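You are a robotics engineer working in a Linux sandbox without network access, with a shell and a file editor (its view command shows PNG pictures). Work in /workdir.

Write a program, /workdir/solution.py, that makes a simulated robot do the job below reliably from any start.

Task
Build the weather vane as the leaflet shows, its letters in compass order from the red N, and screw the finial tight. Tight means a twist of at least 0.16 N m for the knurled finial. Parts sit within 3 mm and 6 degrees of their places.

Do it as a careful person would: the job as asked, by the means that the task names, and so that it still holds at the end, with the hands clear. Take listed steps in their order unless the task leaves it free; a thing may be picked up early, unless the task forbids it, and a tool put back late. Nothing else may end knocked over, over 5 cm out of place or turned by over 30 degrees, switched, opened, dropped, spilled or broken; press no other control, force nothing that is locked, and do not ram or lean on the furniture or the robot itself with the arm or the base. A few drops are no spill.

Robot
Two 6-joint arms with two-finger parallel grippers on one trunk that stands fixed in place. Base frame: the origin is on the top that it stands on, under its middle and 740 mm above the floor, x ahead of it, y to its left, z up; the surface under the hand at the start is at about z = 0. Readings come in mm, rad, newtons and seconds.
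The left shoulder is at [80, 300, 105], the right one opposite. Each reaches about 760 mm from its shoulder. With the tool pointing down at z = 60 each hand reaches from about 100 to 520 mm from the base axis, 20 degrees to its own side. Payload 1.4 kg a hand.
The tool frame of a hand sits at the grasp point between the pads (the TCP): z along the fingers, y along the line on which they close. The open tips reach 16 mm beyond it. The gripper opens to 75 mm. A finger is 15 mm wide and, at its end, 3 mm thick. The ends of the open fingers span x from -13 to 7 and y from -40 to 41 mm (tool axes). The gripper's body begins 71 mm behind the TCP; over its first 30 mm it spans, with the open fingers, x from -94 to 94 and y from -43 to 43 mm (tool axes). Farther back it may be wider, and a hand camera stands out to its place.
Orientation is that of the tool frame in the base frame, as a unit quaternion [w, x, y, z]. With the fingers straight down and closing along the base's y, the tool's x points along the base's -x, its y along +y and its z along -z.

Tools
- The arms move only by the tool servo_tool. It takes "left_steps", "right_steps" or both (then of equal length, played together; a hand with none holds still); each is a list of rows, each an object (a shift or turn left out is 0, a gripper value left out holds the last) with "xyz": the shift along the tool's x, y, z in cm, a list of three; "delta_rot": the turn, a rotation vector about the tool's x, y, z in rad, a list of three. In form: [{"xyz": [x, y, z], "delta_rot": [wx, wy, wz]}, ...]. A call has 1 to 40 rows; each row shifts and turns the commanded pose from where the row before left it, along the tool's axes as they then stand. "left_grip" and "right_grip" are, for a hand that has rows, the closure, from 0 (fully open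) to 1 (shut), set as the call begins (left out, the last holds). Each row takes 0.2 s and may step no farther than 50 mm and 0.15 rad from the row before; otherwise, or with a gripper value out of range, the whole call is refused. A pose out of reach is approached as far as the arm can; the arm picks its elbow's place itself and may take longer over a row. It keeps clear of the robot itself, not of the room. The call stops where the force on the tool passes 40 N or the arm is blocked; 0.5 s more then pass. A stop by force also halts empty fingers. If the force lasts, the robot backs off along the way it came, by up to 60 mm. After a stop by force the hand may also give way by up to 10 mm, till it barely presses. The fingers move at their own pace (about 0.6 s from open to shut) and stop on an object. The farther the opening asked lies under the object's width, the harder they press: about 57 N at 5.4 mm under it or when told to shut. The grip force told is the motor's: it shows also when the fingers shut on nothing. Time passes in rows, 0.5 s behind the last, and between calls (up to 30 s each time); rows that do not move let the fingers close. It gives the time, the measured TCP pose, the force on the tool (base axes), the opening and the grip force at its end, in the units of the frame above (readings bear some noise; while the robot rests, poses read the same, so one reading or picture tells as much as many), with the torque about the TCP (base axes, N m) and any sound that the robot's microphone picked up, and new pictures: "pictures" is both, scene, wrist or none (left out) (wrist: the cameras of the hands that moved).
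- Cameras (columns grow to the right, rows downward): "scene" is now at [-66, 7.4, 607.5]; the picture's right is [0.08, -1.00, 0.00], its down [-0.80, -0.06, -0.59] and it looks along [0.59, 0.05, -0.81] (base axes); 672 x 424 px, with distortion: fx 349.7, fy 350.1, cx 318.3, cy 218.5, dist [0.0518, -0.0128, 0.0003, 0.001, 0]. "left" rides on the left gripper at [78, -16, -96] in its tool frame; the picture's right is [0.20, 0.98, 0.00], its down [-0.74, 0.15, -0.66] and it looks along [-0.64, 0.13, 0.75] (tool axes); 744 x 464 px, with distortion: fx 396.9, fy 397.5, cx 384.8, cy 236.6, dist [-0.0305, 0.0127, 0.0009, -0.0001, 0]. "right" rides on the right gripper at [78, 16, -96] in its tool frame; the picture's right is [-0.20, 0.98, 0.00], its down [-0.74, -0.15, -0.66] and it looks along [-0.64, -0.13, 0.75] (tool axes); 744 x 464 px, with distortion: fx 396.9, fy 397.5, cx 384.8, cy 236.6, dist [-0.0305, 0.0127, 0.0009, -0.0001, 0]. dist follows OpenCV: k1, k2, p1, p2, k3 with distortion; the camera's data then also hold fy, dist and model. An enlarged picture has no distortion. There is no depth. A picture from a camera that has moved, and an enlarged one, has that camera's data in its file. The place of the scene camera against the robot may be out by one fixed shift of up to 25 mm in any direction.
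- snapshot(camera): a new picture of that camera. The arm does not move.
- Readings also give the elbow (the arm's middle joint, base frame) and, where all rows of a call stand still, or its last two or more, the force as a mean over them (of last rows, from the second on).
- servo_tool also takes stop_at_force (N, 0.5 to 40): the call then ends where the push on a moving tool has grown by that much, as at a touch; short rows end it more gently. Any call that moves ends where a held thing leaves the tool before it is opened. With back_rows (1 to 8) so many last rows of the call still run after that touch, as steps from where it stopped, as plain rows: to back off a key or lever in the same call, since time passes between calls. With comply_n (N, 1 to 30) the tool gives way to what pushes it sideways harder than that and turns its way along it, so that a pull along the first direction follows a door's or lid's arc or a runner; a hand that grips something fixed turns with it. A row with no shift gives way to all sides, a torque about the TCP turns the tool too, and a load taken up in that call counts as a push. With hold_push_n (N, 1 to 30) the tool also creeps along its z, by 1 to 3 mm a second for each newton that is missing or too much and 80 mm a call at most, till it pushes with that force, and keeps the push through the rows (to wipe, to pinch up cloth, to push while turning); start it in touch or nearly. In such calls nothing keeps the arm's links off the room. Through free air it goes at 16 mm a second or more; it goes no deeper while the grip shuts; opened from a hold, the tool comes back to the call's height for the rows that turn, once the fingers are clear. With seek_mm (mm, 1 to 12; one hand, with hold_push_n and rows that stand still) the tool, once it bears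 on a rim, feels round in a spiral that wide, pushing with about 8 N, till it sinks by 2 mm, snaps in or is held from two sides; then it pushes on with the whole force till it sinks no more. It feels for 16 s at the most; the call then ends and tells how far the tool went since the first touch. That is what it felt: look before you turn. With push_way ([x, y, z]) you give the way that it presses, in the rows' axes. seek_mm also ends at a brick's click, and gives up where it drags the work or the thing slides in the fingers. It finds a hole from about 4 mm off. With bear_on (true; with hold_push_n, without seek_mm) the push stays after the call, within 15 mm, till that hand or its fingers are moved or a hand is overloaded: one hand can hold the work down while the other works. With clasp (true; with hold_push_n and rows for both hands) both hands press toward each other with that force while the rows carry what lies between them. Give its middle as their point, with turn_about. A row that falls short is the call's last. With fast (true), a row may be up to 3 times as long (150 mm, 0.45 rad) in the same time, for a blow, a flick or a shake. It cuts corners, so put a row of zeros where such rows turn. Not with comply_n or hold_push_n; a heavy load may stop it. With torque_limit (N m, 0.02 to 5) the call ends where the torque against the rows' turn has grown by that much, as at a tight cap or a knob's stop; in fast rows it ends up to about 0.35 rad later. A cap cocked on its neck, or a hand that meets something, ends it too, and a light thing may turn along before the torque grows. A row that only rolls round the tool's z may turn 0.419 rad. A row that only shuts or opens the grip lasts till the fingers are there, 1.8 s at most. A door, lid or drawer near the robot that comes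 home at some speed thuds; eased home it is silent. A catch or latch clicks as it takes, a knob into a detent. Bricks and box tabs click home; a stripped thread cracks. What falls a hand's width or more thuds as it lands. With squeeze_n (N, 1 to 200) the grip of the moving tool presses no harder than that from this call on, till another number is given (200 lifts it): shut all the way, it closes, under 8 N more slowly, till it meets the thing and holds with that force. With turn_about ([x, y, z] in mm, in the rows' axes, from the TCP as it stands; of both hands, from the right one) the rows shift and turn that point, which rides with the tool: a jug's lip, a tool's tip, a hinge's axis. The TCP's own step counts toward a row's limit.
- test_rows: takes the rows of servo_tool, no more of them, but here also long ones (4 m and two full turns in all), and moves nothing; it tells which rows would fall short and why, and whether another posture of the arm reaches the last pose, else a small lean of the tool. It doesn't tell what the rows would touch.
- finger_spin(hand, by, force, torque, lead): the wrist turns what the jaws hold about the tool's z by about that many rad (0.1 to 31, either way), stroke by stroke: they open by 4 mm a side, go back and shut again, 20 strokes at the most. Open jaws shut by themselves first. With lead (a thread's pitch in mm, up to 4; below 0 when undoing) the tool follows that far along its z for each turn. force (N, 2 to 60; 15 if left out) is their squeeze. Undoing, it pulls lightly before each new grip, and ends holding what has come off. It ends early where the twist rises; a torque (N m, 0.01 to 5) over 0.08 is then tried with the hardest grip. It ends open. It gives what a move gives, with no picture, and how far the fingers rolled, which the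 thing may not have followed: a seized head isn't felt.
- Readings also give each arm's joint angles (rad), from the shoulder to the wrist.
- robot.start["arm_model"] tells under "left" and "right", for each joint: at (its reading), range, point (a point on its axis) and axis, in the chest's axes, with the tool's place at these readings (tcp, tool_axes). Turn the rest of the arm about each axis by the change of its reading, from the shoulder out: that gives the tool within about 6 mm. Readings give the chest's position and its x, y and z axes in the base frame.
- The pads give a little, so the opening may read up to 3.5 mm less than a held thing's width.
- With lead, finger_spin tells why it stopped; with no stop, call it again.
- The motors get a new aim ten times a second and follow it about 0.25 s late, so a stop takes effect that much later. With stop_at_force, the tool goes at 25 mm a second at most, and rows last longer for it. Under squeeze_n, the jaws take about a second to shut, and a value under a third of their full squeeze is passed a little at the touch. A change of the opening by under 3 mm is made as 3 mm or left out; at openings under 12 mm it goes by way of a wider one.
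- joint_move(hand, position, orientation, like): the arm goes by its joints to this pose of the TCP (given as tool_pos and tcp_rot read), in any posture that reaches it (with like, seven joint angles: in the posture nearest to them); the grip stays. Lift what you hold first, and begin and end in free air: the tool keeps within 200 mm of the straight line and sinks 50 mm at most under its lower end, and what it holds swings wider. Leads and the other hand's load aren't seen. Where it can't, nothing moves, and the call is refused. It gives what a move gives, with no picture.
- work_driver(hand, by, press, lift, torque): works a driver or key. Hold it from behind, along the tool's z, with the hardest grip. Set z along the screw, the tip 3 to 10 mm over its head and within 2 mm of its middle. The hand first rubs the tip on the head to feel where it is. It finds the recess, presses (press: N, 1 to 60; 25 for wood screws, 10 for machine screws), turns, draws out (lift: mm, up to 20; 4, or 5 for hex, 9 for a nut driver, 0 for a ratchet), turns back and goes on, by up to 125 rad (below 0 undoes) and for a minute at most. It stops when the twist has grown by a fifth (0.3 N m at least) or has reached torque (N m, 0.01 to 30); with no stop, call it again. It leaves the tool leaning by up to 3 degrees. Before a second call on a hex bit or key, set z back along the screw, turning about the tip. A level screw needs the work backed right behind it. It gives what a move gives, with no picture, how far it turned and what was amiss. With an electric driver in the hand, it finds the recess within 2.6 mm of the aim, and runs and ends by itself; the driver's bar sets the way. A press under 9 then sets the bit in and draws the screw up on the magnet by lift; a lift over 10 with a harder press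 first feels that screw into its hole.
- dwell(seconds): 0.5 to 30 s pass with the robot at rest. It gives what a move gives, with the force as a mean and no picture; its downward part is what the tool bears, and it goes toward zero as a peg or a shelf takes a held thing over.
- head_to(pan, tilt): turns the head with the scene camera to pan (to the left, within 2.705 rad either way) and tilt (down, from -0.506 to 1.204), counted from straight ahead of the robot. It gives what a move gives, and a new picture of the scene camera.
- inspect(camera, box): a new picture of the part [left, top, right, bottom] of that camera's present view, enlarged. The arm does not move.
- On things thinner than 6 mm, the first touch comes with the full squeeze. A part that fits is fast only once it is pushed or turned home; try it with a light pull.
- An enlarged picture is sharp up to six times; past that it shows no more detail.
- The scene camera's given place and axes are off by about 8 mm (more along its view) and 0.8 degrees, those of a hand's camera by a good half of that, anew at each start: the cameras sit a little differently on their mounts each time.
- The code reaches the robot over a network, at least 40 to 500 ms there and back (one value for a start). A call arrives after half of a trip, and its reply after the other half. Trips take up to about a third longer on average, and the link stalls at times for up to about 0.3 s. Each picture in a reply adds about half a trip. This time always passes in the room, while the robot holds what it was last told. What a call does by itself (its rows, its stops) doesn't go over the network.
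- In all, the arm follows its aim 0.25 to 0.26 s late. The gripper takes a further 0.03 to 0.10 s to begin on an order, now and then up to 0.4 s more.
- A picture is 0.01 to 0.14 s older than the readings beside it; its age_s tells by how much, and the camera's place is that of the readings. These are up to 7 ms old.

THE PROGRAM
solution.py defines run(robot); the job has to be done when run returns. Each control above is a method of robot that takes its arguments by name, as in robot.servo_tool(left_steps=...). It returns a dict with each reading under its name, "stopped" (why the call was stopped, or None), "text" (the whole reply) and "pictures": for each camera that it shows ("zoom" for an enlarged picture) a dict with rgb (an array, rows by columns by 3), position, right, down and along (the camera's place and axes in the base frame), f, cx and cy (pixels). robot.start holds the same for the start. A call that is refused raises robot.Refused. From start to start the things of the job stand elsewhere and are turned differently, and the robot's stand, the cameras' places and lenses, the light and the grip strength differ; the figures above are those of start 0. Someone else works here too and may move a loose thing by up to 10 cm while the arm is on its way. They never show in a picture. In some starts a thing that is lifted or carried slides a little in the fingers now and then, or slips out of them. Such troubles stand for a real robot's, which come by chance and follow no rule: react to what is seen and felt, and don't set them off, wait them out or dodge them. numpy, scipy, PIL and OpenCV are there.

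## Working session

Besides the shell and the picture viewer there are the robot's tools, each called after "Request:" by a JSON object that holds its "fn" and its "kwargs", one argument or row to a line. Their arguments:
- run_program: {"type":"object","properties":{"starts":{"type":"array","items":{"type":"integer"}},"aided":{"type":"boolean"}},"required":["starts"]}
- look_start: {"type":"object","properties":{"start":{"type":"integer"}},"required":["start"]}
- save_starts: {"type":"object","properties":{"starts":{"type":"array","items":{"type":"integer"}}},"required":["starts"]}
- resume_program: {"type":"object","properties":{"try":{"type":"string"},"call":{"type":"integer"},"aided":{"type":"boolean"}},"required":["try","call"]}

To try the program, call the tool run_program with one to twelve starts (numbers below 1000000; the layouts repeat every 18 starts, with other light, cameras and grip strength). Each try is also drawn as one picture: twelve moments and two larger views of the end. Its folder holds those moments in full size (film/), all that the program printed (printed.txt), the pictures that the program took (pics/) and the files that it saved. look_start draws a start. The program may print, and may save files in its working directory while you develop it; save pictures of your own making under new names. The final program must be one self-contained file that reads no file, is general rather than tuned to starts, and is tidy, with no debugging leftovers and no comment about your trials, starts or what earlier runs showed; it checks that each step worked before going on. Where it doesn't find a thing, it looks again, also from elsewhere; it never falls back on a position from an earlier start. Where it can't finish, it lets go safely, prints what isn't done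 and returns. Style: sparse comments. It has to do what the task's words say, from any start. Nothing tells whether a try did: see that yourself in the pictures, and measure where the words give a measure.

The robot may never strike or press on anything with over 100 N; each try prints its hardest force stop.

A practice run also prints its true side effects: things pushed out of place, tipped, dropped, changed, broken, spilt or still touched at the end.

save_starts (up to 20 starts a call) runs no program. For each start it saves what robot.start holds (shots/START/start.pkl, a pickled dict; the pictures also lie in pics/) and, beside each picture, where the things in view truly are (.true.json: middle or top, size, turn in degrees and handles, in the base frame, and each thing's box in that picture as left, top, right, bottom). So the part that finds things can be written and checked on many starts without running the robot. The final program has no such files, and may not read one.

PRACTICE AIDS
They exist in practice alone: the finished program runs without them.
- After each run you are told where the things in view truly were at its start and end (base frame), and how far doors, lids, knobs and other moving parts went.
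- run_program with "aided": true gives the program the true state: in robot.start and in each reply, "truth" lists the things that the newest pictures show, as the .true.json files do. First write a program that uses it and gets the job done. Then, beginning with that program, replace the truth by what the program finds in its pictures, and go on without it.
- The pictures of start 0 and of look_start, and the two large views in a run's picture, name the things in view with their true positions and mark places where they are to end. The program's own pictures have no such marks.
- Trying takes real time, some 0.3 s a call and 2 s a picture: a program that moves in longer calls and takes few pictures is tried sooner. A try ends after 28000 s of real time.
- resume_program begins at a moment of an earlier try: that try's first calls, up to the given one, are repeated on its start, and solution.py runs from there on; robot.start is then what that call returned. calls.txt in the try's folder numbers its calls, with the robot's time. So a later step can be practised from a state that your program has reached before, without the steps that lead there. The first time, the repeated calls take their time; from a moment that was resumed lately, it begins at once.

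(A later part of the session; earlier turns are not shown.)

```bash
cd /workdir; cat src/g_* src/h_*
```

```text
# ---------------------------------------------------------------- finding things

FLAT = (15, 15, 0.7, 0.4, 0.4, 15)
LOOSE = (15, 15, 5, 20, 20, 20)
WIDE_REACHES = (6, 4.5, 3, 2, 1.4, 1.0)


class Thing(Frame):
    def __init__(self, kind, T):
        super().__init__(T, solid=kind.solid)
        self.kind, self.quality, self.proud = kind, 0.0, 0.0
        self.checked = self.disturbed = False

    def balls(self):
        return np.c_[apply(self.world(), self.kind.balls[:, :3]), self.kind.balls[:, 3]]

    def middle(self):
        return apply(self.world(), self.solid.centre)

    def leans(self):
        up = self.world()[2, :3]
        if self.kind in ROUND:
            return min(abs(math.acos(up[2] * 0.99999) - math.acos(R[2, 2] * 0.99999)) for R in self.kind.rests) > 0.2
        return min(norm(up - R[2]) for R in self.kind.rests) > 0.3

    def attach(self, parent):
        self.T, self.parent = self.world() if parent is None else inv(parent.world()) @ self.world(), parent
        self.expect(self.T, None)


def resting(kind, R, place):
    """The pose with attitude R that touches the table and has its middle over a place."""
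    P = kind.solid.points @ R.T
    return pose(np.r_[(place - R @ kind.solid.centre)[:2], -P[:, 2].min()], R)


def stitch(views, f=1000.0):
    """One view from several enlargements of the same camera."""
    low = np.min([-v.centre / v.f for v in views], 0) * f
    size = (np.max([(v.size - 1 - v.centre) / v.f for v in views], 0) * f - low).astype(int)
    rgb = np.zeros((size[1], size[0], 3), np.uint8)
    for v in views:
        k = f / v.f
        cv2.warpAffine(v.rgb, np.c_[k * np.eye(2), -k * v.centre - low], tuple(size), rgb, cv2.INTER_LINEAR, cv2.BORDER_TRANSPARENT)
    return View(rgb, f, -low, views[0].frame, views[0].blockers)


class Sight:
    """A view of the table, with its pixels sorted by their colour against the table's."""

    def __init__(self, view, wall):
        self.view, self.plain, self.tried = view, {}, {}
        log = np.log(view.smooth + 8)
        small = cv2.resize(log, None, fx=1 / 8, fy=1 / 8, interpolation=cv2.INTER_AREA)
        y, x = np.indices(small.shape[:2]) * 8.0 + 3.5
        T = view.frame.world()
        rays = np.dstack([(np.dstack([x, y]) - view.centre) / view.f, np.ones_like(x)]) @ T[:3, :3].T
        P = T[:3, 3] - rays * T[2, 3] / np.minimum(rays[..., 2:], -0.01)
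        x, y = P[..., 0], abs(P[..., 1])
        table = (x > 40) & (x < wall + 25) & (y < 590) & (np.hypot(x, y) > 88) & ((x > 102) | (y < 192))
        pixels = small[table] if table.any() else small.reshape(-1, 3)
        level = np.median(pixels[pixels.sum(1) >= np.percentile(pixels.sum(1), 40)], 0) + 0 * small
        for tolerance in (0.2, 0.12, 0.08, 0.06):
            d = small - level
            bare = ((abs(d.mean(2)) < tolerance) & (np.ptp(d, axis=2) < 0.6 * tolerance) & table).astype(np.float32)
            level = (cv2.GaussianBlur(bare[..., None] * small, (0, 0), 9) + 0.003 * level) / (cv2.GaussianBlur(bare, (0, 0), 9)[..., None] + 0.003)
        sides = P[ndimage.binary_opening(bare > 0, iterations=2), 1]
        if len(sides):
            table &= (P[..., 1] > sides.min() - 10) & (P[..., 1] < sides.max() + 10)
        size = log.shape[1::-1]
        r, g, b = np.moveaxis(log - cv2.resize(level.astype(np.float32), size), 2, 0)
        light, red, yellow = (r + g) / 2, r - g, g - b
        warm = red - 0.15 * yellow
        self.table = cv2.resize(table.astype(np.uint8), size) & (view.rgb.max(2) > 0)
        for frame, _ in view.blockers:
            for C in [apply(inv(T) @ frame.world(), piece.points) for piece in frame.solid.pieces]:
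                if C[:, 2].min() > 5:
                    cv2.fillConvexPoly(self.table, cv2.convexHull(view.pixels(C).astype(np.int32)), 0)
        self.colours = {'dark': (light < -0.85) & (abs(red) < 0.3) & (yellow < 0.9), 'green': (light < -0.5) & (red < -0.07),
                        'red': red > 0.8, 'copper': (warm > 0.32) & (red < 0.85), 'brass': (yellow > 0.55) & (warm < 0.11) & (red > 0.08) & (light > -1.3),
                        'wood': (yellow > 0.18) & (abs(warm - 0.2) < 0.09) & (light > -1.4),
                        'steel': (yellow + 0.3 * light < -0.065) & (light > -1.1) & (abs(red) < 0.13)}

    def mask(self, balls, spare=1.5):
        out = np.zeros(self.table.shape, np.uint8)
        C = apply(inv(self.view.frame.world()), balls[:, :3])
        for u, z, r in zip(self.view.pixels(C), C[:, 2], balls[:, 3]):
            if z > 2 * r and abs(u).max() < 1e4:
                cv2.circle(out, (int(u[0]), int(u[1])), int((r + spare) / z * self.view.f) + 1, 1, -1)
        return out > 0

    def free(self, colour, known, hidden):
        """Where a colour shows that known things don't explain; from some sides copper looks like wood."""
        def masked(things, spare):
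            return self.mask(np.vstack([hidden] + [t.balls() for t in things]), spare)

        paint = self.colours[colour] | (self.colours['wood'] & ~masked(known, 4) if colour == 'copper' else False)
        return paint & (self.table > 0) & ~masked([t for t in known if t.kind.colour != 'wood'], 1.5)

    def silhouettes(self, colour):
        """A view that shows only where a colour is."""
        if colour not in self.plain:
            mask = cv2.medianBlur(self.colours[colour].astype(np.uint8) * 200, 7)
            self.plain[colour] = View(np.dstack([mask] * 3), self.view.f, self.view.centre, self.view.frame, self.view.blockers, 0.0)
        return self.plain[colour]

    def mm(self, u):
        return norm(self.view.on_level(u, 15) - self.view.frame.world()[:3, 3]) / self.view.f

    def seeds(self, free, blur, count):
        """The middles of the largest patches in a mask."""
        mm = 4 * self.mm(self.view.size / 2)
        small = cv2.resize(free.astype(np.float32), None, fx=0.25, fy=0.25, interpolation=cv2.INTER_AREA)
        density = cv2.GaussianBlur(small, (0, 0), blur / mm) - cv2.GaussianBlur(small, (0, 0), 3 * blur / mm)
        peaks = np.argwhere((density >= ndimage.maximum_filter(density, int(2.5 * blur / mm) | 1)) & (density > 0.05))
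        return [p[::-1] * 4.0 + 1.5 for p in sorted(peaks, key=lambda p: -density[tuple(p)])[:count]]

    def fill(self, thing, others=()):
        """The share of a thing's visible body that has its colour."""
        P, eye = apply(thing.world(), core_of(thing.kind)), self.view.frame.world()[:3, 3]
        seen = self.view.inside(self.view.project(P))
        for other in list(others) + [f for f, _ in self.view.blockers]:
            O = inv(other.world())
            seen &= ~other.solid.hides(apply(O, eye), apply(O, P), grow=0.5)
        u = self.view.project(P[seen]).round().astype(int)
        colours = [thing.kind.colour] + ['wood'] * (thing.kind is FISH)
        return float(np.any([self.colours[c][u[:, 1], u[:, 0]] for c in colours], 0).mean()) if len(u) else 0.0

    def guesses(self, kind, seed, free, attitudes):
        """The poses near a seed, one for each of the best attitudes, whose body lies on its colour and outline on edges."""
        view, mm, size = self.view, self.mm(seed), kind.solid.radius
        yaws = np.arange(0, 2 * PI, min(0.26, 8 / size))
        poses = []
        for R in attitudes:
            T = resting(kind, R, np.zeros(3))
            place = view.on_level(seed, apply(T, kind.solid.centre)[2]) * (1, 1, 0)
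            upright = abs(R[2, 2]) > 0.999
            poses.append(pose(place, rz(yaws[yaws < (kind.period if upright else 2 * PI)])) @ T)
        poses = np.concatenate(poses)
        scale = max(1, round(max(1.3, size / 45) / mm))
        reach = int(min(0.75 * size, 60) / mm / scale) + 2
        paint = cv2.resize(free.astype(np.float32), None, fx=1 / scale, fy=1 / scale, interpolation=cv2.INTER_AREA)
        cells = ((view.project(apply(poses, core_of(kind))) + 0.5) / scale).astype(int)

        def painted(cells, d, paint):
            x = np.clip(cells[..., :1] + d, 0, paint.shape[1] - 1)
            y = np.clip(cells[..., 1:] + d, 0, paint.shape[0] - 1)
            return paint[y[..., None], x[..., None, :]].mean(-3)

        d = np.arange(-reach, reach + 1)
        soft = cv2.GaussianBlur(paint, (0, 0), 1.2)
        rough = np.concatenate([painted(cells[k:k + 200], d[::3], soft).max((1, 2)) for k in range(0, len(cells), 200)])
        found = []
        for k in np.argsort(-rough)[:70]:
            thing = Thing(kind, poses[k])
            outline = Outline(view, thing, most=140)
            if len(outline.P) > 10:
                around = ((outline.u + outline.normal * (1.5 / mm + 1.5 * scale))[outline.rim] + 0.5) / scale
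                score = (outline.scores(scale, reach) / outline.weight.sum() + 0.35 * painted(cells[k], d, paint)
                         - 0.35 * painted(around.astype(int), d, paint))
                y, x = np.unravel_index(score.argmax(), score.shape)
                middle = thing.middle()
                shift = view.on_level(view.project(middle) + vec(d[x], d[y]) * scale, middle[2]) - middle
                found.append((score.max(), shifted(poses[k], shift)))
        return [T for _, T in sorted(found, key=lambda f: -f[0])]

    def judge(self, thing, others, sigma, reaches=WIDE_REACHES, search=0.0):
        """Fits a thing to the view and rates the result."""
        falls = thing.kind.leans and others is not None
        near = [o for o in others or [] if o is not thing]
        if falls:
            settle(thing, self.view.frame.world()[:3, 3], near)
        pivot = Frame(pose(thing.middle()), sigma=sigma)
        thing.attach(pivot)
        if thing.kind.colour in ('wood', 'green'):
            Fit([self.silhouettes(thing.kind.colour)], [thing], reaches=reaches[:-1], most=160, others=near)
            reaches = reaches[-2:]
        fit = Fit([self.view], [thing], search, reaches, 160, others=near)
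        thing.attach(None)
        if falls:
            settle(thing, self.view.frame.world()[:3, 3], near)
            fit = Fit([self.view], [thing], reaches=reaches[-2:], most=160, others=near, loose={thing: (3, 3, 0.2, 0.5, 0.5, 2)})
        thing.quality = self.quality(fit.outlines[0], near)
        return thing

    def quality(self, outline, others):
        shown = outline.weight.sum() / max(outline.whole, 1.0)
        return outline.support() * min(1.0, 0.6 + 0.65 * self.fill(outline.body, others)) * min(1.0, 0.4 + 1.5 * shown)

    def rate(self, thing, free, others):
        """A thing's quality, less for colour that it leaves unexplained and for leaning on nothing."""
        u, mm = self.view.project(thing.middle()), self.mm(self.view.project(thing.middle()))
        r = (thing.solid.radius + 40) / mm
        low, high = np.clip(u - r, 0, self.view.size - 2).astype(int), np.clip(u + r, 2, self.view.size).astype(int)
        paint = free[low[1]:high[1], low[0]:high[0]]
        shape = np.ones(paint.shape, np.uint8)
        for piece in thing.solid.pieces:
            cv2.fillConvexPoly(shape, cv2.convexHull((self.view.project(apply(thing.world(), piece.points)) - low).round().astype(np.int32)), 0)
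        away = np.minimum(cv2.distanceTransform(shape, cv2.DIST_L2, 3), 1e3) * mm
        spill = 6 if thing.kind.colour == 'steel' else 3
        rating = thing.quality * (0.55 + 0.45 * paint[away < spill].sum() / (paint[away < 26].sum() + 1))
        if thing.leans():
            balls = thing.balls()
            gap = min([ball_gaps(balls[None, :, :3], balls[:, 3], o.balls()).min() for o in others] + [FAR])
            rating -= 0.02 if gap < 8 else 0.15
        return rating if paint[away < 2].sum() > 0.2 * (away < 0.5).sum() else 0.0

    def best(self, kind, seed, free, others, leaning):
        """Ratings and poses for a thing of a kind near a seed, the likeliest first."""
        attitudes, sigma = (kind.leans, LOOSE) if leaning else (kind.rests, FLAT if kind not in (FISH, CUP) else (15, 15, 1.5, 3, 3, 15))
        things = [self.judge(Thing(kind, T), others, sigma) for T in self.guesses(kind, seed, free, attitudes)[:12 if leaning else 6]]
        found = sorted([(self.rate(t, free, others), t) for t in things], key=lambda f: -f[0])
        rng = np.random.default_rng(0)
        for k in range(16 if leaning and found and found[0][0] > 0.3 else 0):
            start = found[k % 2 % len(found)][1]
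            thing = self.judge(Thing(kind, turning(rot(rng.normal(0, 0.2, 3)), start.middle()) @ start.T), others, sigma)
            found = sorted(found + [(self.rate(thing, free, others), thing)], key=lambda f: -f[0])
        return found

    def hunt(self, kinds, known, hidden, leaning, least):
        """Looks for things of one colour among the patches that no known thing explains; best matches first."""
        kinds, found = list(kinds), []
        while kinds:
            free = self.free(kinds[0].colour, known + found, hidden)
            options = []
            for seed in self.seeds(free, 8.0, 2 * len(kinds) + 3):
                near = [t for t in known + found if norm(self.view.project(t.middle()) - seed) * self.mm(seed) < t.solid.radius + 140]
                for key in [(kind, way, *(seed // 8), len(near)) for kind in dict.fromkeys(kinds) for way in {False, leaning}]:
                    if key not in self.tried:
                        self.tried[key] = self.best(key[0], seed, free, near, key[1])[:1]
                    options += [(self.rate(thing, free, near), thing) for _, thing in self.tried[key]]
            rating, thing = max(options, key=lambda o: o[0], default=(0, None))
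            if rating < least:
                break
            thing.quality = rating
            found.append(thing)
            kinds.remove(thing.kind)
        return found


def settle(thing, eye, others):
    """Slides a thing along the line of sight till it lies on the table or on other things."""
    away = unit(thing.middle() - eye)
    P = apply(thing.T, thing.solid.P[::5])
    slide = -P[:, 2].min() / away[2]
    near = [(inv(o.world()), piece) for o in others if o.kind.colour in ('wood', 'green') for piece in o.solid.pieces
            if norm(apply(o.world(), piece.centre) - thing.middle()) < piece.radius + thing.solid.radius]
    for back in np.arange(0, 50, 2.0):
        if all(piece.depth(apply(T, P + (slide - back) * away)).min() > -1.0 for T, piece in near):
            thing.T = shifted(thing.T, (slide - back) * away)
            return


def core_of(kind):
    """Some points spread through the body of a kind."""
    balls = kind.balls[kind.balls[:, 2] < 60]
    return balls[np.linspace(0, len(balls) - 1, min(len(balls), 40)).astype(int), :3]


def find_wall(view):
    """How far ahead the table ends."""
    x, y = grid(np.arange(560, 1000, 4.0), np.linspace(-420, -60, 13))
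    u = np.clip(view.project(np.c_[x, y, 0 * x]), 0, view.size - 1).astype(int)
    level = np.median(view.smooth[u[:, 1], u[:, 0], 2].reshape(-1, 13), 1)
    return float(x[::13][np.argmax(level[:-3] - level[3:]) + 1])


def find_leaflet(view, wall):
    found = []
    for x, y, yaw in zip(*grid(wall - vec(200, 260), np.arange(-450, 560, 80), np.arange(-15, 16, 3) * DEG)):
        thing = Thing(LEAFLET, pose((x, y, 0), rz(yaw)))
        outline = Outline(view, thing, most=150, self_hiding=False)
        if len(outline.P) > 10:
            score = outline.scores(2, 12)
            j, i = np.unravel_index(score.argmax(), score.shape)
            middle = thing.middle()
            thing.T = shifted(thing.T, view.on_level(view.project(middle) + vec(i - 12, j - 12) * 2, middle[2]) - middle)
            found.append((score.max(), thing))
    best = [t for _, t in sorted(found, key=lambda f: -f[0])[:8]]
    for thing in best:
        thing.expect(thing.T, (30, 30, 2, 0.3, 2, 8))
        thing.quality = Fit([view], [thing], reaches=(14, 10, 7, 5, 3), most=200).support()
        thing.expect(thing.T, None)
    return max(best, key=lambda t: t.quality)


def letters_in(sight, T, kinds):
    """The letters that stand in the sockets of a rack at pose T."""
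    options = [(sight.judge(Thing(kind, T @ pose(seat, ry(0.04))), None, (4, 4, 1, 2, 2, 3), WIDE_REACHES[2:], 7), k)
               for kind in kinds for k, seat in enumerate(RACK_SEATS)]
    found = {}
    for thing, k in sorted(options, key=lambda o: -o[0].quality):
        if thing.quality > 0.42 and k not in found and all(t.kind is not thing.kind for t in found.values()):
            found[k] = thing
    return list(found.values())


def find_racks(sight, known, hidden, kinds):
    """Both racks, and the letters in the one that holds them."""
    cell = 4.0
    x, y = np.mgrid[0:800:cell, -600:600:cell]
    u = sight.view.project(np.dstack([x, y, 0 * x + 8])).astype(np.float32)
    wood = cv2.remap((sight.colours['wood'] * sight.table * ~sight.mask(hidden)).astype(np.float32), u[..., 0], u[..., 1], cv2.INTER_LINEAR)
    yaws, spots = np.arange(0, 180, 2) * DEG, np.dstack([*np.mgrid[-36:37, -36:37] * cell, np.zeros((73, 73))])
    boards = [np.clip((vec(54, 129, 9) - abs(spots @ rz(yaw))).min(2) / cell, 0, 1) for yaw in yaws]
    cover = np.array([cv2.filter2D(wood, -1, board / board.sum(), borderType=cv2.BORDER_CONSTANT) for board in boards])
    found = []
    for _ in range(2):
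        k, i, j = np.unravel_index(cover.argmax(), cover.shape)
        if cover[k, i, j] > 0.5:
            racks = [sight.judge(Thing(CUP_RACK, pose((x[i, j], y[i, j], 0), rz(yaws[k] + turn))), known, FLAT) for turn in (0, PI)]
            letters, rack = max(((letters_in(sight, r.T, kinds), r) for r in racks), key=lambda o: sum(t.quality for t in o[0]) + o[1].quality)
            found += [sight.judge(Thing(LETTER_RACK, rack.T), letters, FLAT) if letters else rack] + letters
        cover[:, np.hypot(x - x[i, j], y - y[i, j]) < 100] = 0
    return found


def calibrate_scene(view, things, search):
    """Corrects the scene camera by the arms' base plates and by things that stand flat on the table."""
    plates = [Frame(pose(BASE[hand]), sigma=(30, 30, 0.1, 0.1, 0.1, 2), solid=BASE_PLATE) for hand in SIDE]
    for plate_frame in plates:
        Fit([view], [plate_frame], search, (3, 2, 1.5))
    for thing in things:
        thing.expect(pose(thing.T[:3, 3] * (1, 1, 0), rz(heading(thing.T[:3, 0]))), (40, 40, 0.3, 0.1, 0.1, 10))
    view.frame.expect(pose(), (15, 15, 15, 1, 1, 1))
    for slack in (8, 2, 0.5):
        for plate_frame in plates:
            plate_frame.expect(plate_frame.mean, (slack, slack, 0.1, 0.1, 0.1, slack / 4))
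        Fit([view], plates + things, reaches=(slack / 3 + 2, 1.5), most=200)
    for frame in things + [view.frame]:
        frame.expect(frame.T, None)


# ---------------------------------------------------------------- what is known about the table

PARK = {hand: vec(1.75 * s, 0.1, 1.15, 1.35, 0, 0) for hand, s in SIDE.items()}
BASES = np.vstack([POLE[:2]] + [beads(BASE[hand] + (0, s * y, 0), BASE[hand] + (0, s * y, z), r)
                                for hand, s in SIDE.items() for y, z, r in ((-70, 1, 48), (0, 160, 62), (60, 260, 70))])
STANDING_KINDS = HUB3, HUB4, LONG_SLEEVE, BRASS_SLEEVE, LETTER_RACK, CUP_RACK
FAMILIES = [HUB4, LONG_SLEEVE, LONG_SLEEVE], [FISH], [FINIAL, BRASS_SLEEVE, *LETTERS[1:]], LETTERS[:1], [HUB3, CUP, CUP, CUP]
SHIFTING, SEATED = (1.5, 1.5, 0.01, 0.01, 0.01, 0.01), (0.3, 0.3, 0.5, 1.2, 1.2, 4)


class Bench:
    def __init__(self, rig):
        self.rig, self.things, self.foot, self.wall, self.sight = rig, [], Thing(FOOT, pose()), 700.0, None

    def on(self, host):
        return sorted((t for t in self.things if t.parent is host), key=lambda t: t.T[2, 3])

    def obstacles(self, arm, without=(), alone=False, extra=()):
        """What an arm has to keep clear of; alone takes the other arm to be out of the way."""
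        other = self.rig.arms[OTHER[arm.hand]]
        big = [POLE, beads(BASE[other.hand], BASE[other.hand] + 130 * EZ, 25)] + [other.balls()] * (not alone)
        return Obstacles(np.vstack([t.balls() for t in self.things if t not in without and not (t is arm.held and t.parent)] + list(extra)), np.vstack(big), self.wall)

    def swept(self, kinds):
        """Balls that cover wherever the mounted parts of some kinds may swing to."""
        parts = [t for t in self.things if t.kind in kinds and self.foot in t.chain()]
        rings = {(round(norm(ball[:2] - self.foot.T[:2, 3]) / 6) * 6, round(ball[2] / 6) * 6) for t in parts for ball in t.balls()}
        return [np.c_[ring(r, z, r // 2 + 3) + self.foot.T[:3, 3], np.full(r // 2 + 3, 6)] for r, z in rings]

    def table_view(self):
        rig = self.rig
        u = np.clip(rig.pixels('scene', np.array([(x, y, 0) for x in (50, 730) for y in (-560, 560)])), 0, rig.size('scene'))
        low, high = u.min(0), u.max(0)
        half = rig.size('scene') / 2 * rig.lenses['scene']['f'] / 1100
        counts = np.ceil((high - low - 12) / (2 * half - 12)).astype(int)
        return stitch([rig.enlarge('scene', vec(x, y), half) for x, y in zip(*grid(*map(np.linspace, low + half, high - half, counts)))])

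    def missing(self, kinds):
        kinds = list(kinds)
        for thing in self.things:
            if thing.kind in kinds:
                kinds.remove(thing.kind)
        return kinds

    def hunt(self, sight, hidden):
        for leaning, least in ((False, 0.66), (True, 0.45)):
            for kinds in FAMILIES:
                self.things += sight.hunt(self.missing(kinds), self.things, hidden, leaning, least)

    def find_foot(self, sight):
        view, foot = sight.view, self.foot
        for seed in sight.seeds(sight.colours['green'] & (sight.table > 0) & ~sight.mask(self.leaflet_balls()), 30, 1):
            foot.T = pose(view.on_level(seed, 12) * (1, 1, 0))
            Fit([sight.silhouettes('green')], [foot], search=25, reaches=WIDE_REACHES, loose={foot: (30, 30, 20, 1.2, 1.2, 1)})
            foot.quality = Fit([view], [foot], reaches=(2.5, 1.5, 1), loose={foot: (9, 9, 9, 1.2, 1.2, 1)}).support()

    def leaflet_balls(self):
        return np.vstack([BASES] + [t.balls() for t in self.things if t.kind is LEAFLET])

    def survey(self):
        whole = self.rig.enlarge('scene', vec(0, 0), self.rig.size('scene'))
        view = self.table_view()
        keep_survey(whole, view)  #dbg
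        self.interpret(whole, view)

    def interpret(self, whole, view):
        """Finds everything on the table, and corrects the scene camera by it."""
        self.things = [self.foot]
        self.find_foot(Sight(view, 760))
        calibrate_scene(view, [self.foot], 45)
        self.wall = find_wall(whole)
        self.sight = Sight(view, self.wall)
        self.things.append(find_leaflet(whole, self.wall))
        self.things += find_racks(self.sight, self.things, BASES, LETTERS)
        self.hunt(self.sight, BASES)
        flat = [t for t in self.things if t is self.foot or t.kind in STANDING_KINDS and t.T[2, 2] > 0.999 and t.quality > 0.55]
        pixels = {t: view.project(t.middle()) for t in self.things if t not in flat}
        calibrate_scene(view, flat, 4)
        for thing, u in pixels.items():
            thing.T = shifted(thing.T, view.on_level(u, thing.middle()[2]) - thing.middle())
        for thing in flat:
            thing.T = pose(thing.T[:3, 3] * (1, 1, 0), rz(heading(thing.T[:3, 0])))
        for thing in self.things:
            thing.checked = thing in flat or thing.kind in LETTERS
        show('survey', [view], self.things)  #dbg

    def review(self):
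        """Checks what is known against new pictures, forgets what has gone, and hunts for what is missing."""
        view, foot = self.table_view(), self.foot
        self.sight = sight = Sight(view, self.wall)
        if sight.fill(foot, self.things[1:]) < 0.8 or Fit([view], [foot], reaches=(2, 1.2), others=self.things, loose={foot: SHIFTING}).support() < 0.5:
            self.find_foot(sight)
            foot.T = pose(view.on_level(view.project(foot.T[:3, 3]), 0))
            Fit([view], [foot], reaches=(3, 2, 1.2), others=self.things, loose={foot: SHIFTING})
        close = self.rig.look('scene', apply(foot.T, np.vstack([ring(110, z, 8) for z in (80, 260)])), 10)
        for part in self.on(foot):
            if part.kind in (HUB3, HUB4, FISH):
                self.find_turn(part, [close], PI)
        for thing in [t for t in self.things[2:] if t.parent is None or isinstance(t.parent, Thing) and not t.checked]:
            others = [t for t in self.things if t is not thing and norm(t.middle() - thing.middle()) < 400]
            fit = Fit([close if thing.parent else view], [thing], 4, (2.5, 1.8, 1.2), 200, others=others, loose={thing: (2, 2, 0.5, 1, 1, 2)})
            shown = fit.seen() > 0.35 * fit.outlines[0].whole
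            note('review', thing.kind.name, fit.support(), shown, sight.fill(thing, others))  #dbg
            if shown and (fit.support() < 0.42 or not thing.parent and sight.fill(thing, others) < 0.25):
                self.things.remove(thing)
            elif thing.parent:
                thing.checked = True
            elif shown:
                thing.disturbed = False
            fit.undo()
        if sum(t.kind.colour == 'wood' for t in self.things) < 2:
            self.things = [t for t in self.things if t.kind.colour != 'wood']
            self.things += find_racks(sight, self.things, BASES, self.missing(LETTERS))
        for rack in [t for t in self.things if t.kind is LETTER_RACK]:
            self.things += letters_in(sight, rack.T, self.missing(LETTERS))
        self.hunt(sight, BASES)
        show('review', [view], self.things)  #dbg

    def mounted(self, part):
        """A part of the vane with what bears it, and how far a fit may move each of them."""
        bodies = part.chain()
        for ring_part in bodies[-2:-1]:
            if ring_part.kind is not FINIAL:
                ring_part.T = pose(SEATS[self.on(self.foot).index(ring_part)] * EZ, rz(heading(ring_part.T[:3, 0])))
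        return bodies, {body: SHIFTING if body is self.foot else SEATED for body in bodies}

    def find_turn(self, part, views, span):
        """Finds how a part, with what it carries, is turned on the mast; the views may be a little off."""
        start, bodies = part.T, [part] + self.on(part)
        fixed = [t for t in self.things if self.foot in t.chain() and t not in bodies]
        angles = np.arange(-span, span + 0.01, 0.04)
        scores = np.zeros(len(angles))
        for view in views:
            mm = norm(part.middle() - view.frame.world()[:3, 3]) / view.f
            scale, reach = max(1, round(0.9 / mm)), 2 if view.frame is self.rig.scene else 6
            red = np.log(view.smooth[..., 0] + 8) - np.log(view.smooth[..., 1] + 8) > 0.8
            round_parts = [Outline(view, t, fixed + bodies, 90) for t in fixed if t is self.foot or t.kind in ROUND]
            frame = sum(o.scores(scale, reach) for o in round_parts)
            for k, angle in enumerate(angles):
                part.T = start @ pose(R=rz(angle))
                outlines = [Outline(view, body, fixed + bodies, 90, body is part) for body in bodies]
                total = frame + sum(o.scores(scale, reach) for o in outlines)
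                scores[k] += total.max() - frame.max() - 0.16 * sum(o.weight.sum() for o in outlines)
                for o in [o for o in outlines if o.body.kind.colour == 'red']:
                    u = np.clip(view.project(o.body.balls()[:, :3]), 0, view.size - 1).astype(int)
                    scores[k] += 0.3 * o.weight.sum() * red[u[:, 1], u[:, 0]].mean()
            part.T = start
        best = angles[np.argmax(scores - 0.04 * np.ptp(scores) * abs(angles))]
        part.T = start @ pose(R=rz(best))
        note('turn', part.kind.name, best / DEG, max(scores), np.median(scores))  #dbg
```

```bash
cd /workdir; cat src/i_* src/j_*
```

```text
# ---------------------------------------------------------------- choosing grasps

PLAY, BACK, LIFT, HOVER, FIRST_STROKE = 5.5, 36.0, 40.0, 25.0, 75 * DEG
TABLE = Frame(pose())


class Grasps:
    """Tool poses on a part, from families (pinched point, closing axes, width, depth in the fingers, step, cost)."""

    def __init__(self, kind, families, symmetries=(np.eye(4),)):
        poses, widths, costs = [], [], []
        P = kind.solid.P[::len(kind.solid.P) // 350 + 1]
        for point, axes, width, depth, step, cost in families:
            frames = np.array([np.c_[np.cross(y, z), y, z] for y in axes for z in [unit(np.cross(y, EX + 1e-6 * EZ))]])
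            R = (frames[:, None, None] @ ry(np.arange(0, 360, step) * DEG)[:, None] @ rz(vec(0, PI))).reshape(-1, 3, 3)
            T = pose(point - R @ vec(-2, 0, depth), R)
            local = apply(inv(T), P)
            gaps = [hand_gaps(local, width + 2.4)[0] + 2] + [g for back in (0, 12, 25) for g in hand_gaps(local + (0, 0, back), width + 2 * PLAY)]
            T = T[np.min(gaps, (0, 2)) > 2]
            poses.append(T)
            widths += [width] * len(T)
            costs += [cost] * len(T)
        self.T, self.width, self.cost, self.symmetries = np.concatenate(poses), np.array(widths), np.array(costs), np.array(symmetries)


def turns(n):
    return pose(R=rz(np.arange(n) * 2 * PI / n))


GRASPS = {}


def grasps_of(kind):
    if kind not in GRASPS:
        round_rod = [rx(a) @ EY for a in np.arange(0, 180, 10) * DEG]
        if kind in (LONG_SLEEVE, BRASS_SLEEVE):
            h = kind.solid.points[:, 2].max()
            grasps = Grasps(kind, [((0, 0, h - 6), [EY], 18, 9, 3, 0), ((0, 0, h - 16), [EY], 18, 9, 6, 1)],
                            [*turns(24), *(turns(24) @ pose((0, 0, h), rx(PI)))])
        elif kind in (HUB3, HUB4):
            families = [((23, 0, 14), [EY], 14.6, 10, 3, 0)] + [((0, 0, 14), [EY], 57.2, 10, 5, 1)] * (kind is HUB4)
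            grasps = Grasps(kind, families, turns(round(2 * PI / kind.period)))
        elif kind is FINIAL:
            grasps = Grasps(kind, [((0, 0, 11.5), [EY], 28, 9, 5, 0)], turns(24))
        elif kind is FISH:
            grasps = Grasps(kind, [((0, 0, 15), [EY], 20, 9, 5, 0)] + [((x, 0, 13), round_rod, 6, 10, 15, x / 10) for x in (26, 45)])
        else:
            places = (16, 21.5, 27) if kind is CUP else (20, 30, 39)
            grasps = Grasps(kind, [((x, 0, 7), round_rod, 6, depth, 15, cost) for x in places for depth, cost in ((10.5, 0), (12.8, 1.5))] + [((0, 0, 9), [EY], 12.5, 11, 10, 0)])
            grasps.cost = grasps.cost + 3 * abs(grasps.T[:, 2, 1]) * (kind is not CUP)
        GRASPS[kind] = grasps
    return GRASPS[kind]


def backed(T, distance):
    return T @ pose((0, 0, -distance))


def reach_cost(arm, poses, least=0.09):
    """For each candidate (last axis of a stack of poses), what it costs to come near the joints' limits."""
    Q = ik(arm.hand, np.asarray(poses))
    margin = joint_margin(Q - arm.error(Q)).min(0)
    return np.where(margin > least, 60 * np.maximum(0, 0.35 - margin) ** 2 + arm.shyness(np.asarray(poses)).max(0), np.inf)


def room_cost(arm, poses, opening, obstacles):
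    """For each candidate, what it costs to come near other things."""
    gap = np.full(len(opening), FAR)
    for T in poses:
        live = gap > 0.5
        gap[live] = np.minimum(gap[live], obstacles.of_arm(arm.hand, ik(arm.hand, T[live]), opening[live]))
    return np.where(gap > 0.5, 12 * np.exp(-gap / 3.5) + 2 * np.exp(-gap / 15), np.inf)


def cheapest(bound, rest):
    """Index and cost of the best candidate, given a cheap share of the cost and a function for the rest."""
    order, best = np.argsort(bound, axis=None), (None, np.inf)
    for k in range(0, np.isfinite(bound).sum(), 60):
        chunk = order[k:k + 60]
        if bound.flat[chunk[0]] + 0.2 + k / 250 >= best[1]:
            break
        cost = bound.flat[chunk] + rest(*np.unravel_index(chunk, bound.shape))
        if cost.min() < best[1]:
            best = np.unravel_index(chunk[cost.argmin()], bound.shape), cost.min()
    return best


class Site:
    """Where a part goes: its seat on a host, how far above that it begins to engage, and how it gets there."""

    def __init__(self, host, seat, entry, way):
        self.host, self.seat, self.entry, self.way = host, seat, entry, way

    def goal(self, height=0.0):
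        return self.host.world() @ shifted(self.seat, height * EZ)


class Plan:
    def __init__(self, cost=np.inf, **details):
        self.cost, self.turn = cost, 0.0
        self.__dict__.update(details)


def cheaper(plans):
    return min(plans, key=lambda plan: plan.cost, default=Plan())


def pick_options(bench, part, without=()):
    """For each arm, the grasps that can take a part from where it is, with their costs and best symmetries."""
    grasps, options = grasps_of(part.kind), []
    tool = (part.world() @ grasps.symmetries)[:, None] @ grasps.T
    for arm in bench.rig.arms.values():
        cost = np.where(tool[..., 2, 2] < 0.2, grasps.cost, np.inf)
        live = np.isfinite(cost)
        cost[live] += reach_cost(arm, [tool[live], backed(tool[live], BACK), shifted(tool[live], LIFT * EZ)])
        live = np.isfinite(cost)
        poses = [tool[live], backed(tool[live], BACK / 2), backed(tool[live], BACK), shifted(tool[live], LIFT * EZ)]
        opening = np.broadcast_to(grasps.width, cost.shape)[live] + 2 * PLAY
        cost[live] += room_cost(arm, poses, opening, bench.obstacles(arm, [part, *without], alone=True))
        live = np.isfinite(cost.min(0))
        if live.any():
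            options.append((arm, grasps.T[live], grasps.width[live], cost.min(0)[live], grasps.symmetries[cost.argmin(0)[live]]))
    return options


def release_heights(arm, tool, opening, site, obstacles):
    """How far above its seat each grasp has to let go of a part that slides down the mast, and what the way costs."""
    heights, costs = np.full(len(tool), np.inf), np.full(len(tool), np.inf)
    live = np.ones(len(tool), bool)
    worst = np.zeros(len(tool))
    for height in [site.entry + HOVER, *np.linspace(site.entry - 12, 0, int(site.entry / 14) + 1)]:
        T = shifted(tool[live], height * EZ)
        poses = [T, backed(T, BACK)] if height < site.entry else [T]
        worst[live] = np.maximum(worst[live], room_cost(arm, poses, opening[live], obstacles) + reach_cost(arm, poses))
        cost = worst + 0.04 * height + 0.0008 * height ** 2 + (np.inf if height > site.entry else 0)
        heights, costs = np.where(cost < costs, height, heights), np.minimum(cost, costs)
        live &= np.isfinite(worst)
    return heights, costs


def plan_transfer(bench, part, options, sites, without=()):
    """The best of some ways to hold a part, at the best of some sites."""
    site, goals, plans = sites[0], np.array([s.goal() for s in sites]), []
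    for arm, grasps, widths, costs, symmetries in options:
        obstacles = bench.obstacles(arm, [part, *without], alone=True)
        tool = goals[:, None] @ grasps
        poses = [shifted(tool, (site.entry + HOVER) * EZ)]
        if site.way == 'screw':
            poses += [(goals @ pose(site.entry * EZ, rz(-a)))[:, None] @ grasps for a in np.linspace(0, FIRST_STROKE, 4)]
        elif site.way != 'slide':
            poses += [tool, backed(tool, BACK / 2), backed(tool, BACK)]
        bound = costs + reach_cost(arm, poses)
        heights = np.zeros(bound.shape)

        def rest(s, g):
            if site.way != 'slide':
                return room_cost(arm, [T[s, g] for T in poses], widths[g] + 2 * PLAY, obstacles)
            heights[s, g], cost = release_heights(arm, tool[s, g], widths[g] + 2 * PLAY, site, obstacles)
            return cost

        best, cost = cheapest(bound, rest)
        if best:
            s, g = best
            plans.append(Plan(cost, arm=arm, part=part, symmetry=symmetries[g], grasp=grasps[g], width=widths[g], site=sites[s], height=heights[s, g]))
    return cheaper(plans)


def plan_with_turn(bench, part, options, sites):
    """The best transfer into a socket if its hub is first turned."""
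    hub, turns_tried = sites[0].host, np.arange(-12, 12) * PI / 12
    start, plans = hub.T, []
    for turn in turns_tried:
        hub.T = start @ pose(R=rz(turn))
        plans.append(plan_transfer(bench, part, options, sites))
    hub.T = start
    costs = np.array([plan.cost for plan in plans])
    for plan, turn, *near in zip(plans, turns_tried, np.roll(costs, 1), np.roll(costs, -1)):
        plan.cost, plan.turn = np.mean(np.minimum(near + [plan.cost], plan.cost + 12)) + 2 + 1.2 * abs(turn), turn
    return cheaper(plans)


def plan_sweep(bench, hub, turn):
    """A loose hold on something that stands out from a hub, with which a hand can lead it round by turn."""
    riders, plans = bench.on(hub), []
    swings = hub.world() @ pose(R=rz(np.linspace(0, turn, int(abs(turn) / 0.3) + 2))) @ inv(hub.world())
    for arm in bench.rig.arms.values():
        fixed = bench.obstacles(arm, riders + [hub], alone=True)
        for part in riders + [hub]:
            grasps, moving = grasps_of(part.kind), bench.obstacles(arm, [part], alone=True)
            G = (grasps.symmetries[:, None] @ grasps.T).reshape(-1, 4, 4)
            widths = np.tile(grasps.width, len(grasps.symmetries))
            tool = part.world() @ G
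            lever = np.linalg.norm((tool[:, :3, 3] - hub.world()[:3, 3])[:, :2], axis=1)
            first = [tool, backed(tool, BACK / 2), backed(tool, BACK)]
            later = [S @ tool for S in swings[1:]] + [swings[-1] @ first[-1]]
            bound = np.where((abs(tool[:, 2, 1]) < 0.5) & (tool[:, 2, 2] < 0) & (widths < 15), 120 / (lever + 1) + 4 * abs(tool[:, 2, 1]), np.inf)
            live = np.isfinite(bound)
            bound[live] += reach_cost(arm, [T[live] for T in first + later])
            best, cost = cheapest(bound, lambda g: room_cost(arm, [T[g] for T in first], widths[g] + 2 * PLAY, moving)
                                  + room_cost(arm, [T[g] for T in later], widths[g] + 2 * PLAY, fixed))
            if best:
                plans.append(Plan(cost, arm=arm, part=part, symmetry=np.eye(4), grasp=G[best], width=widths[best], turn=turn))
    return cheaper(plans)


def plan_put_down(bench, part, options, onward, seed):
    """The best way to lay a part on a free spot of the table, counting what the function onward says the next step costs."""
    rng, kind, plans = np.random.default_rng(seed), part.kind, []
    spots = rng.uniform((170, -380, 0), (480, 380, 0), (400, 3))
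    poses = np.array([resting(kind, rz(rng.uniform(0, 2 * PI)) @ kind.rests[rng.integers(len(kind.rests))], spot) for spot in spots])
    room = bench.obstacles(bench.rig.arms['left'], [part]).of_load(kind.balls, poses)
    poses = poses[(room > 28) & (np.linalg.norm(spots - bench.foot.T[:3, 3], axis=1) > 120 + kind.solid.radius / 2)]
    state = part.T, part.parent
    for T in poses[:90] if options else []:
        plan = plan_transfer(bench, part, options, [Site(TABLE, T, 10.0, 'lay')])
        if plan.cost < cheaper(plans).cost:
            part.T, part.parent = T, None
            plan.cost += onward()
            part.T, part.parent = state
            plans += [plan] * int(np.isfinite(plan.cost))
        if len(plans) > 7:
            break
    return cheaper(plans)


def plan_strokes(bench, finial):
    """The arm, grasp and range of angles that turn the finial farthest at a time, clear of the fish however it swings."""
    grasps, step, plans = grasps_of(FINIAL), 6 * DEG, []
    tool = (bench.foot.world() @ pose((0, 0, SEATS[-1] + 2)) @ turns(60))[:, None] @ grasps.T
    for arm in bench.rig.arms.values():
        obstacles = bench.obstacles(arm, [finial], alone=True, extra=bench.swept([FISH, CUP]))
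        cost = np.where(tool[..., 2, 2] < 0, reach_cost(arm, [tool, shifted(tool, 10 * EZ)]), np.inf)
        live = cost < 2.5
        cost[live] += room_cost(arm, [tool[live]], np.full(live.sum(), 28 + 2 * PLAY), obstacles) / 2
        cost[~live] = np.inf
        for count in range(6, 31):
            worst = np.max([np.roll(cost, -k, 0) for k in range(count + 1)], 0)
            k, g = np.unravel_index(worst.argmin(), worst.shape)
            plans.append(Plan(worst[k, g] + 12 / (count * step), arm=arm, part=finial, symmetry=np.eye(4), grasp=grasps.T[g],
                              width=grasps.width[g], height=0.0, start=(k + count) * step, turn=count * step))
    return cheaper(plans)


# ---------------------------------------------------------------- moving about and looking

NEW_POSE, NEAR_POSE, AT_REST = (6, 6, 6, 3, 3, 3), (2, 2, 2, 0.8, 0.8, 0.8), (1.4, 1.4, 1.4, 0.5, 0.5, 0.5)


class Observer:
    def __init__(self, rig, bench):
        self.rig, self.bench, self.arms = rig, bench, rig.arms

    def travel(self, arm, goal, opening=None, clear=True):
        """Takes an arm to a posture; the other arm is parked first if it is in the way."""
        bench, width, load = self.bench, opening or arm.opening, arm.load()
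        self.rig.aim = arm, goal
        shared, alone = (bench.obstacles(arm, alone=a).of_arm(arm.hand, goal[None], width, load)[0] for a in (False, True))
        if alone < -2 or joint_margin(goal - arm.error(goal)) < 0.01:
            raise Trouble(f'the {arm.hand} arm has no room where it has to go')
        path = find_path(arm.hand, arm.q, goal, bench.obstacles(arm), width, load) if shared >= min(alone, 15) else None
        if path is None and clear:
            self.park(self.arms[OTHER[arm.hand]], False)
            return self.travel(arm, goal, opening, False)
        if path is None:
            raise Trouble(f'the {arm.hand} arm finds no free way')
        arm.follow(path[1:], 170, learn=0.5, **arm.jaws(opening))

    def park(self, arm, clear=True):
        if norm(arm.q - PARK[arm.hand]) > 0.15:
            self.travel(arm, PARK[arm.hand], clear=clear)

    def calibrate_camera(self, arm):
        """Finds where a hand's camera sits against its fingers."""
        pairs = []
        for opening in (25, OPEN):
            arm.grip(opening)
            tips = [(x, y * (opening / 2 + 8), z) for x in (-25, 7) for y in (-1, 1) for z in (-20, 16)]
            view = self.rig.look(arm.hand, apply(arm.frame.T, tips), 10)
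            view.blockers = []
            pairs += [(view, Frame(finger.T, arm.frame, solid=finger.solid)) for finger in arm.fingers]
        fit = Fit([], [], search=10, pairs=pairs, loose={arm.mount: (4, 4, 4, 0.4, 0.4, 0.4)})
        note('mount', arm.hand, fit.support(), arm.mount.T[:3, 3])  #dbg

    def locate(self, arm):
        """Finds a hand's true pose from the known things that its camera sees; gives the view and those things."""
        view = self.rig.enlarge(arm.hand, vec(0, 0), self.rig.size(arm.hand))
        eye, start = view.frame.world(), arm.frame.T
        near = [t for t in self.bench.things if t.kind is not LEAFLET and all(t is not a.held for a in self.arms.values())
                and view.inside(view.project(t.middle()), -60) and norm(t.middle() - eye[:3, 3]) < 600]
        best = 0, start, []
        for roll in (0, -3.5, 3.5) if near else ():
            arm.frame.T = turning(rot(eye[:3, 2] * roll * DEG), start[:3, 3]) @ start
            arm.frame.expect(start, NEW_POSE)
            fit = Fit([view], near, search=32, reaches=(7, 5, 3.5, 2.5, 1.8), most=110, others=[arm.held] * bool(arm.held))
            sure = [t for t in near if fit.support(t) > 0.5]
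            if sum(map(fit.seen, sure)) > 150 and (len(sure) > 1 or apart(start, arm.frame.T)[0] < 9):
                best = max(best, (fit.support(), arm.frame.T, sure), key=lambda b: b[0])
            if best[0] > 0.6:
                break
        note('locate', arm.hand, best[0], len(near), len(best[2]), vec(*apart(start, best[1])) / (1, DEG))  #dbg
        arm.frame.T = best[1] if best[0] > 0.4 else start
        show('locate', [view], near)  #dbg
        if best[0] > 0.4:
            arm.learn()
        arm.update()
        return view, best[2] if best[0] > 0.4 else []

    def views_of(self, arms, P, spare):
        return [self.rig.look(camera, P, spare) for camera in ['scene'] + [arm.hand for arm in arms]]

    def measure(self, arms, views, bodies, loose, search=3.0, context=()):
        """Fits bodies and hands to views from the scene camera and the cameras of some arms, the working one first."""
        dump(self, arms, views, bodies, loose, search, context)  #dbg
        pairs = list(context) + [(view, body) for view in views for body in bodies]
        pairs += [(view, finger) for view in views for finger in arms[0].fingers if view.frame is not arms[0].mount]
        others = [t for t in self.bench.things if t not in bodies and norm(t.middle() - bodies[0].middle()) < t.solid.radius + 130]
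        loose = {**{arm.frame: AT_REST for arm in arms}, arms[0].frame: NEAR_POSE, **loose}
        fit = Fit([], bodies, search, (3.5, 2.5, 1.6, 1.0, 0.7) if search > 4 else (2.0, 1.3, 0.9, 0.7), 240, pairs, others, loose)
        note('measure', [(b.kind.name[:6], [f'{fit.support(b, v):.2f}/{fit.seen(b, v):.0f}' for v in views]) for b in bodies],  #dbg
             [np.r_[f.T[:3, 3] - T[:3, 3], apart(f.T, T)[1] / DEG] for f, T in fit.before.items()])  #dbg
        show('measure', views, bodies + arms[0].fingers)  #dbg
        return fit

    def posts(self, arm, target, distances, rises):
        """Postures, the present one first, from which a hand's camera would face a point; the camera's poses; their costs."""
        distance, azimuth, rise = grid(distances, np.arange(-1.6, 1.61, 0.2) + heading(target - BASE[arm.hand]), vec(*rises) * DEG)
        R = tool_rot(azimuth, 62 * DEG - rise)
        sight = (rz(azimuth) @ ry(rise))[..., 0]
        Q = ik(arm.hand, pose(target - sight * distance[:, None] - R @ arm.mount.T[:3, 3], R))
        Q = np.vstack([arm.q, Q[joint_margin(Q) > 0.2]])
        eyes = fk(arm.hand, Q) @ arm.mount.T
        ray = target - eyes[:, :3, 3]
        fit = (unit(ray) * (fk(arm.hand, Q)[:, :3, :3] @ ry(-28 * DEG) @ EZ)).sum(1) > 0.992
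        obstacles = self.bench.obstacles(arm, alone=True, extra=self.bench.swept([CUP, FISH, *LETTERS]))
        fit[fit] = obstacles.of_arm(arm.hand, Q[fit], OPEN) > 24
        cost = np.linalg.norm(ray, axis=1) / 250 + 2 * (unit(ray) @ unit(target - self.rig.scene.world()[:3, 3])) ** 2
        return Q, eyes[:, :3, 3], np.where(fit, cost + arm.shyness(fk(arm.hand, Q)), np.inf)

    def hidden_share(self, eyes, P, blockers):
        """For each eye, the share of some points that is hidden by solids at their poses."""
        shares = np.zeros(len(eyes))
        for k, eye in enumerate(eyes):
            shares[k] = np.any([solid.hides(apply(inv(T), eye), apply(inv(T), P), grow=1) for solid, T in blockers] + [0 * P[:, 0]], 0).mean()
        return shares

    def look_out(self, P, distances, part=None):
        """Takes a free hand to where its camera sees some points well; gives the arm and its view of the table."""
        options, target = [], P.mean(0)
        blockers = [(t.solid, t.world()) for t in self.bench.things if t is not part and norm(t.middle() - target) < t.solid.radius + 120]
        for arm in [a for a in self.arms.values() if a.held is None]:
            Q, eyes, cost = self.posts(arm, target, distances, (30, 42, 54, 66))
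            live = np.argsort(cost)[:min(50, np.isfinite(cost).sum())]
            cost[live] += 5 * self.hidden_share(eyes[live], P, blockers)
            if part and part.kind is FISH:
                cost[live] += 4 - 4 * abs(unit(eyes[live] - target) @ part.T[:3, 1])
            options += [(cost[k], arm, Q[k]) for k in live]
        if not options:
            return None, None
        _, arm, q = min(options, key=lambda o: o[0])
        self.travel(arm, q, OPEN)
        return arm, Sight(self.locate(arm)[0], self.bench.wall)

    def examine(self, part):
        """Looks at a loose part from close by and takes the pose that fits this and the scene camera's picture best."""
        bench, kind = self.bench, part.kind
        part.checked = True
        arm, close = self.look_out(apply(part.T, core_of(kind)[::3]), (180, 220, 270, 330), part)
        if arm is None:
            return
        others = [t for t in bench.things if t is not part and norm(t.middle() - part.middle()) < t.solid.radius + 160]
        sights, starts = [close, bench.sight][:2 - part.disturbed], [part.T]
        frees = [sight.free(kind.colour, others, BASES) for sight in sights]
        for sight, free in zip(sights, frees):
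            around = free & sight.mask(np.r_[part.middle(), kind.solid.radius / 2 + 20][None])
            for seed in sight.seeds(around, 8.0, 1):
                starts += [t.T for leaning in (False, True) for _, t in sight.best(kind, seed, free, others, leaning)[:3]]
        found = []
        for T in starts:
            thing = Thing(kind, T)
            fit = Fit([s.view for s in sights], [thing], 14, WIDE_REACHES[1:], 200, others=others, loose={thing: (10, 10, 8, 10, 10, 10), arm.frame: AT_REST})
            ratings = []
            for sight, free, outline in zip(sights, frees, fit.outlines):
                thing.quality = sight.quality(outline, others)
                ratings.append(sight.rate(thing, free, others))
            found.append((np.average(ratings, weights=(2, 1)[:len(sights)]), thing.T, arm.frame.T))
            fit.undo()
        part.quality, T, arm.frame.T = max(found, key=lambda f: f[0])
        note('examine', kind.name, [f[0] for f in found], vec(*apart(part.T, T)) / (1, DEG), T[:3, 3], T[2, :3])  #dbg
        part.T = T
        show('examine', [s.view for s in sights], [part])  #dbg
        if part.quality < 0.4:
            bench.things.remove(part)
            raise Trouble(f'the {kind.name} is not where it was seen')
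        arm.learn()
        if kind is FISH:
            self.right_way_up(arm, part)

    def right_way_up(self, arm, fish):
        """The fish's eye is above its middle line."""
        view = self.rig.look(arm.hand, apply(fish.T, [(x, 0, z) for x in (-70, -20) for z in (-5, 31)]), 6)
        flipped = fish.T @ pose((0, 0, 26), rx(PI))
        patch = np.stack(grid(np.arange(-8, 8.1, 0.5), [0], np.arange(-5, 5.1, 0.5)), 1) + (-36, 0, 13)
        u = view.project(apply(fish.T, patch)).astype(np.float32)
        light = cv2.remap(view.smooth[..., 0], u[:, :1], u[:, 1:], cv2.INTER_LINEAR)[:, 0]
        dark = light < 0.6 * np.median(light)
        note('eye', dark.sum(), patch[dark].mean(0) if dark.any() else '')  #dbg
        show('eye', [view], [fish])  #dbg
        if dark.sum() > 6 and patch[dark, 2].mean() < 12:
            fish.T = flipped

    def look_around(self, kinds):
        """Searches the table with the hands' cameras till a thing of one of these kinds is known."""
        bench = self.bench
        behind = bench.sight.view.on_level(bench.sight.view.project(apply(bench.foot.T, (0, 0, 100))), 0)
        for spot in [behind, bench.foot.T[:3, 3]] + [vec(x, y, 0) for x in (480, 230) for y in (0, 260, -260, 450, -450)]:
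            if any(t.kind in kinds for t in bench.on(None)):
                return
            arm, sight = self.look_out(spot + ring(50, 5, 8), (280, 340, 400))
            if arm:
                known = list(bench.things)
                bench.hunt(sight, BASES)
                for thing in bench.things:
                    thing.disturbed |= thing not in known
                show('around', [sight.view], bench.things)  #dbg
```

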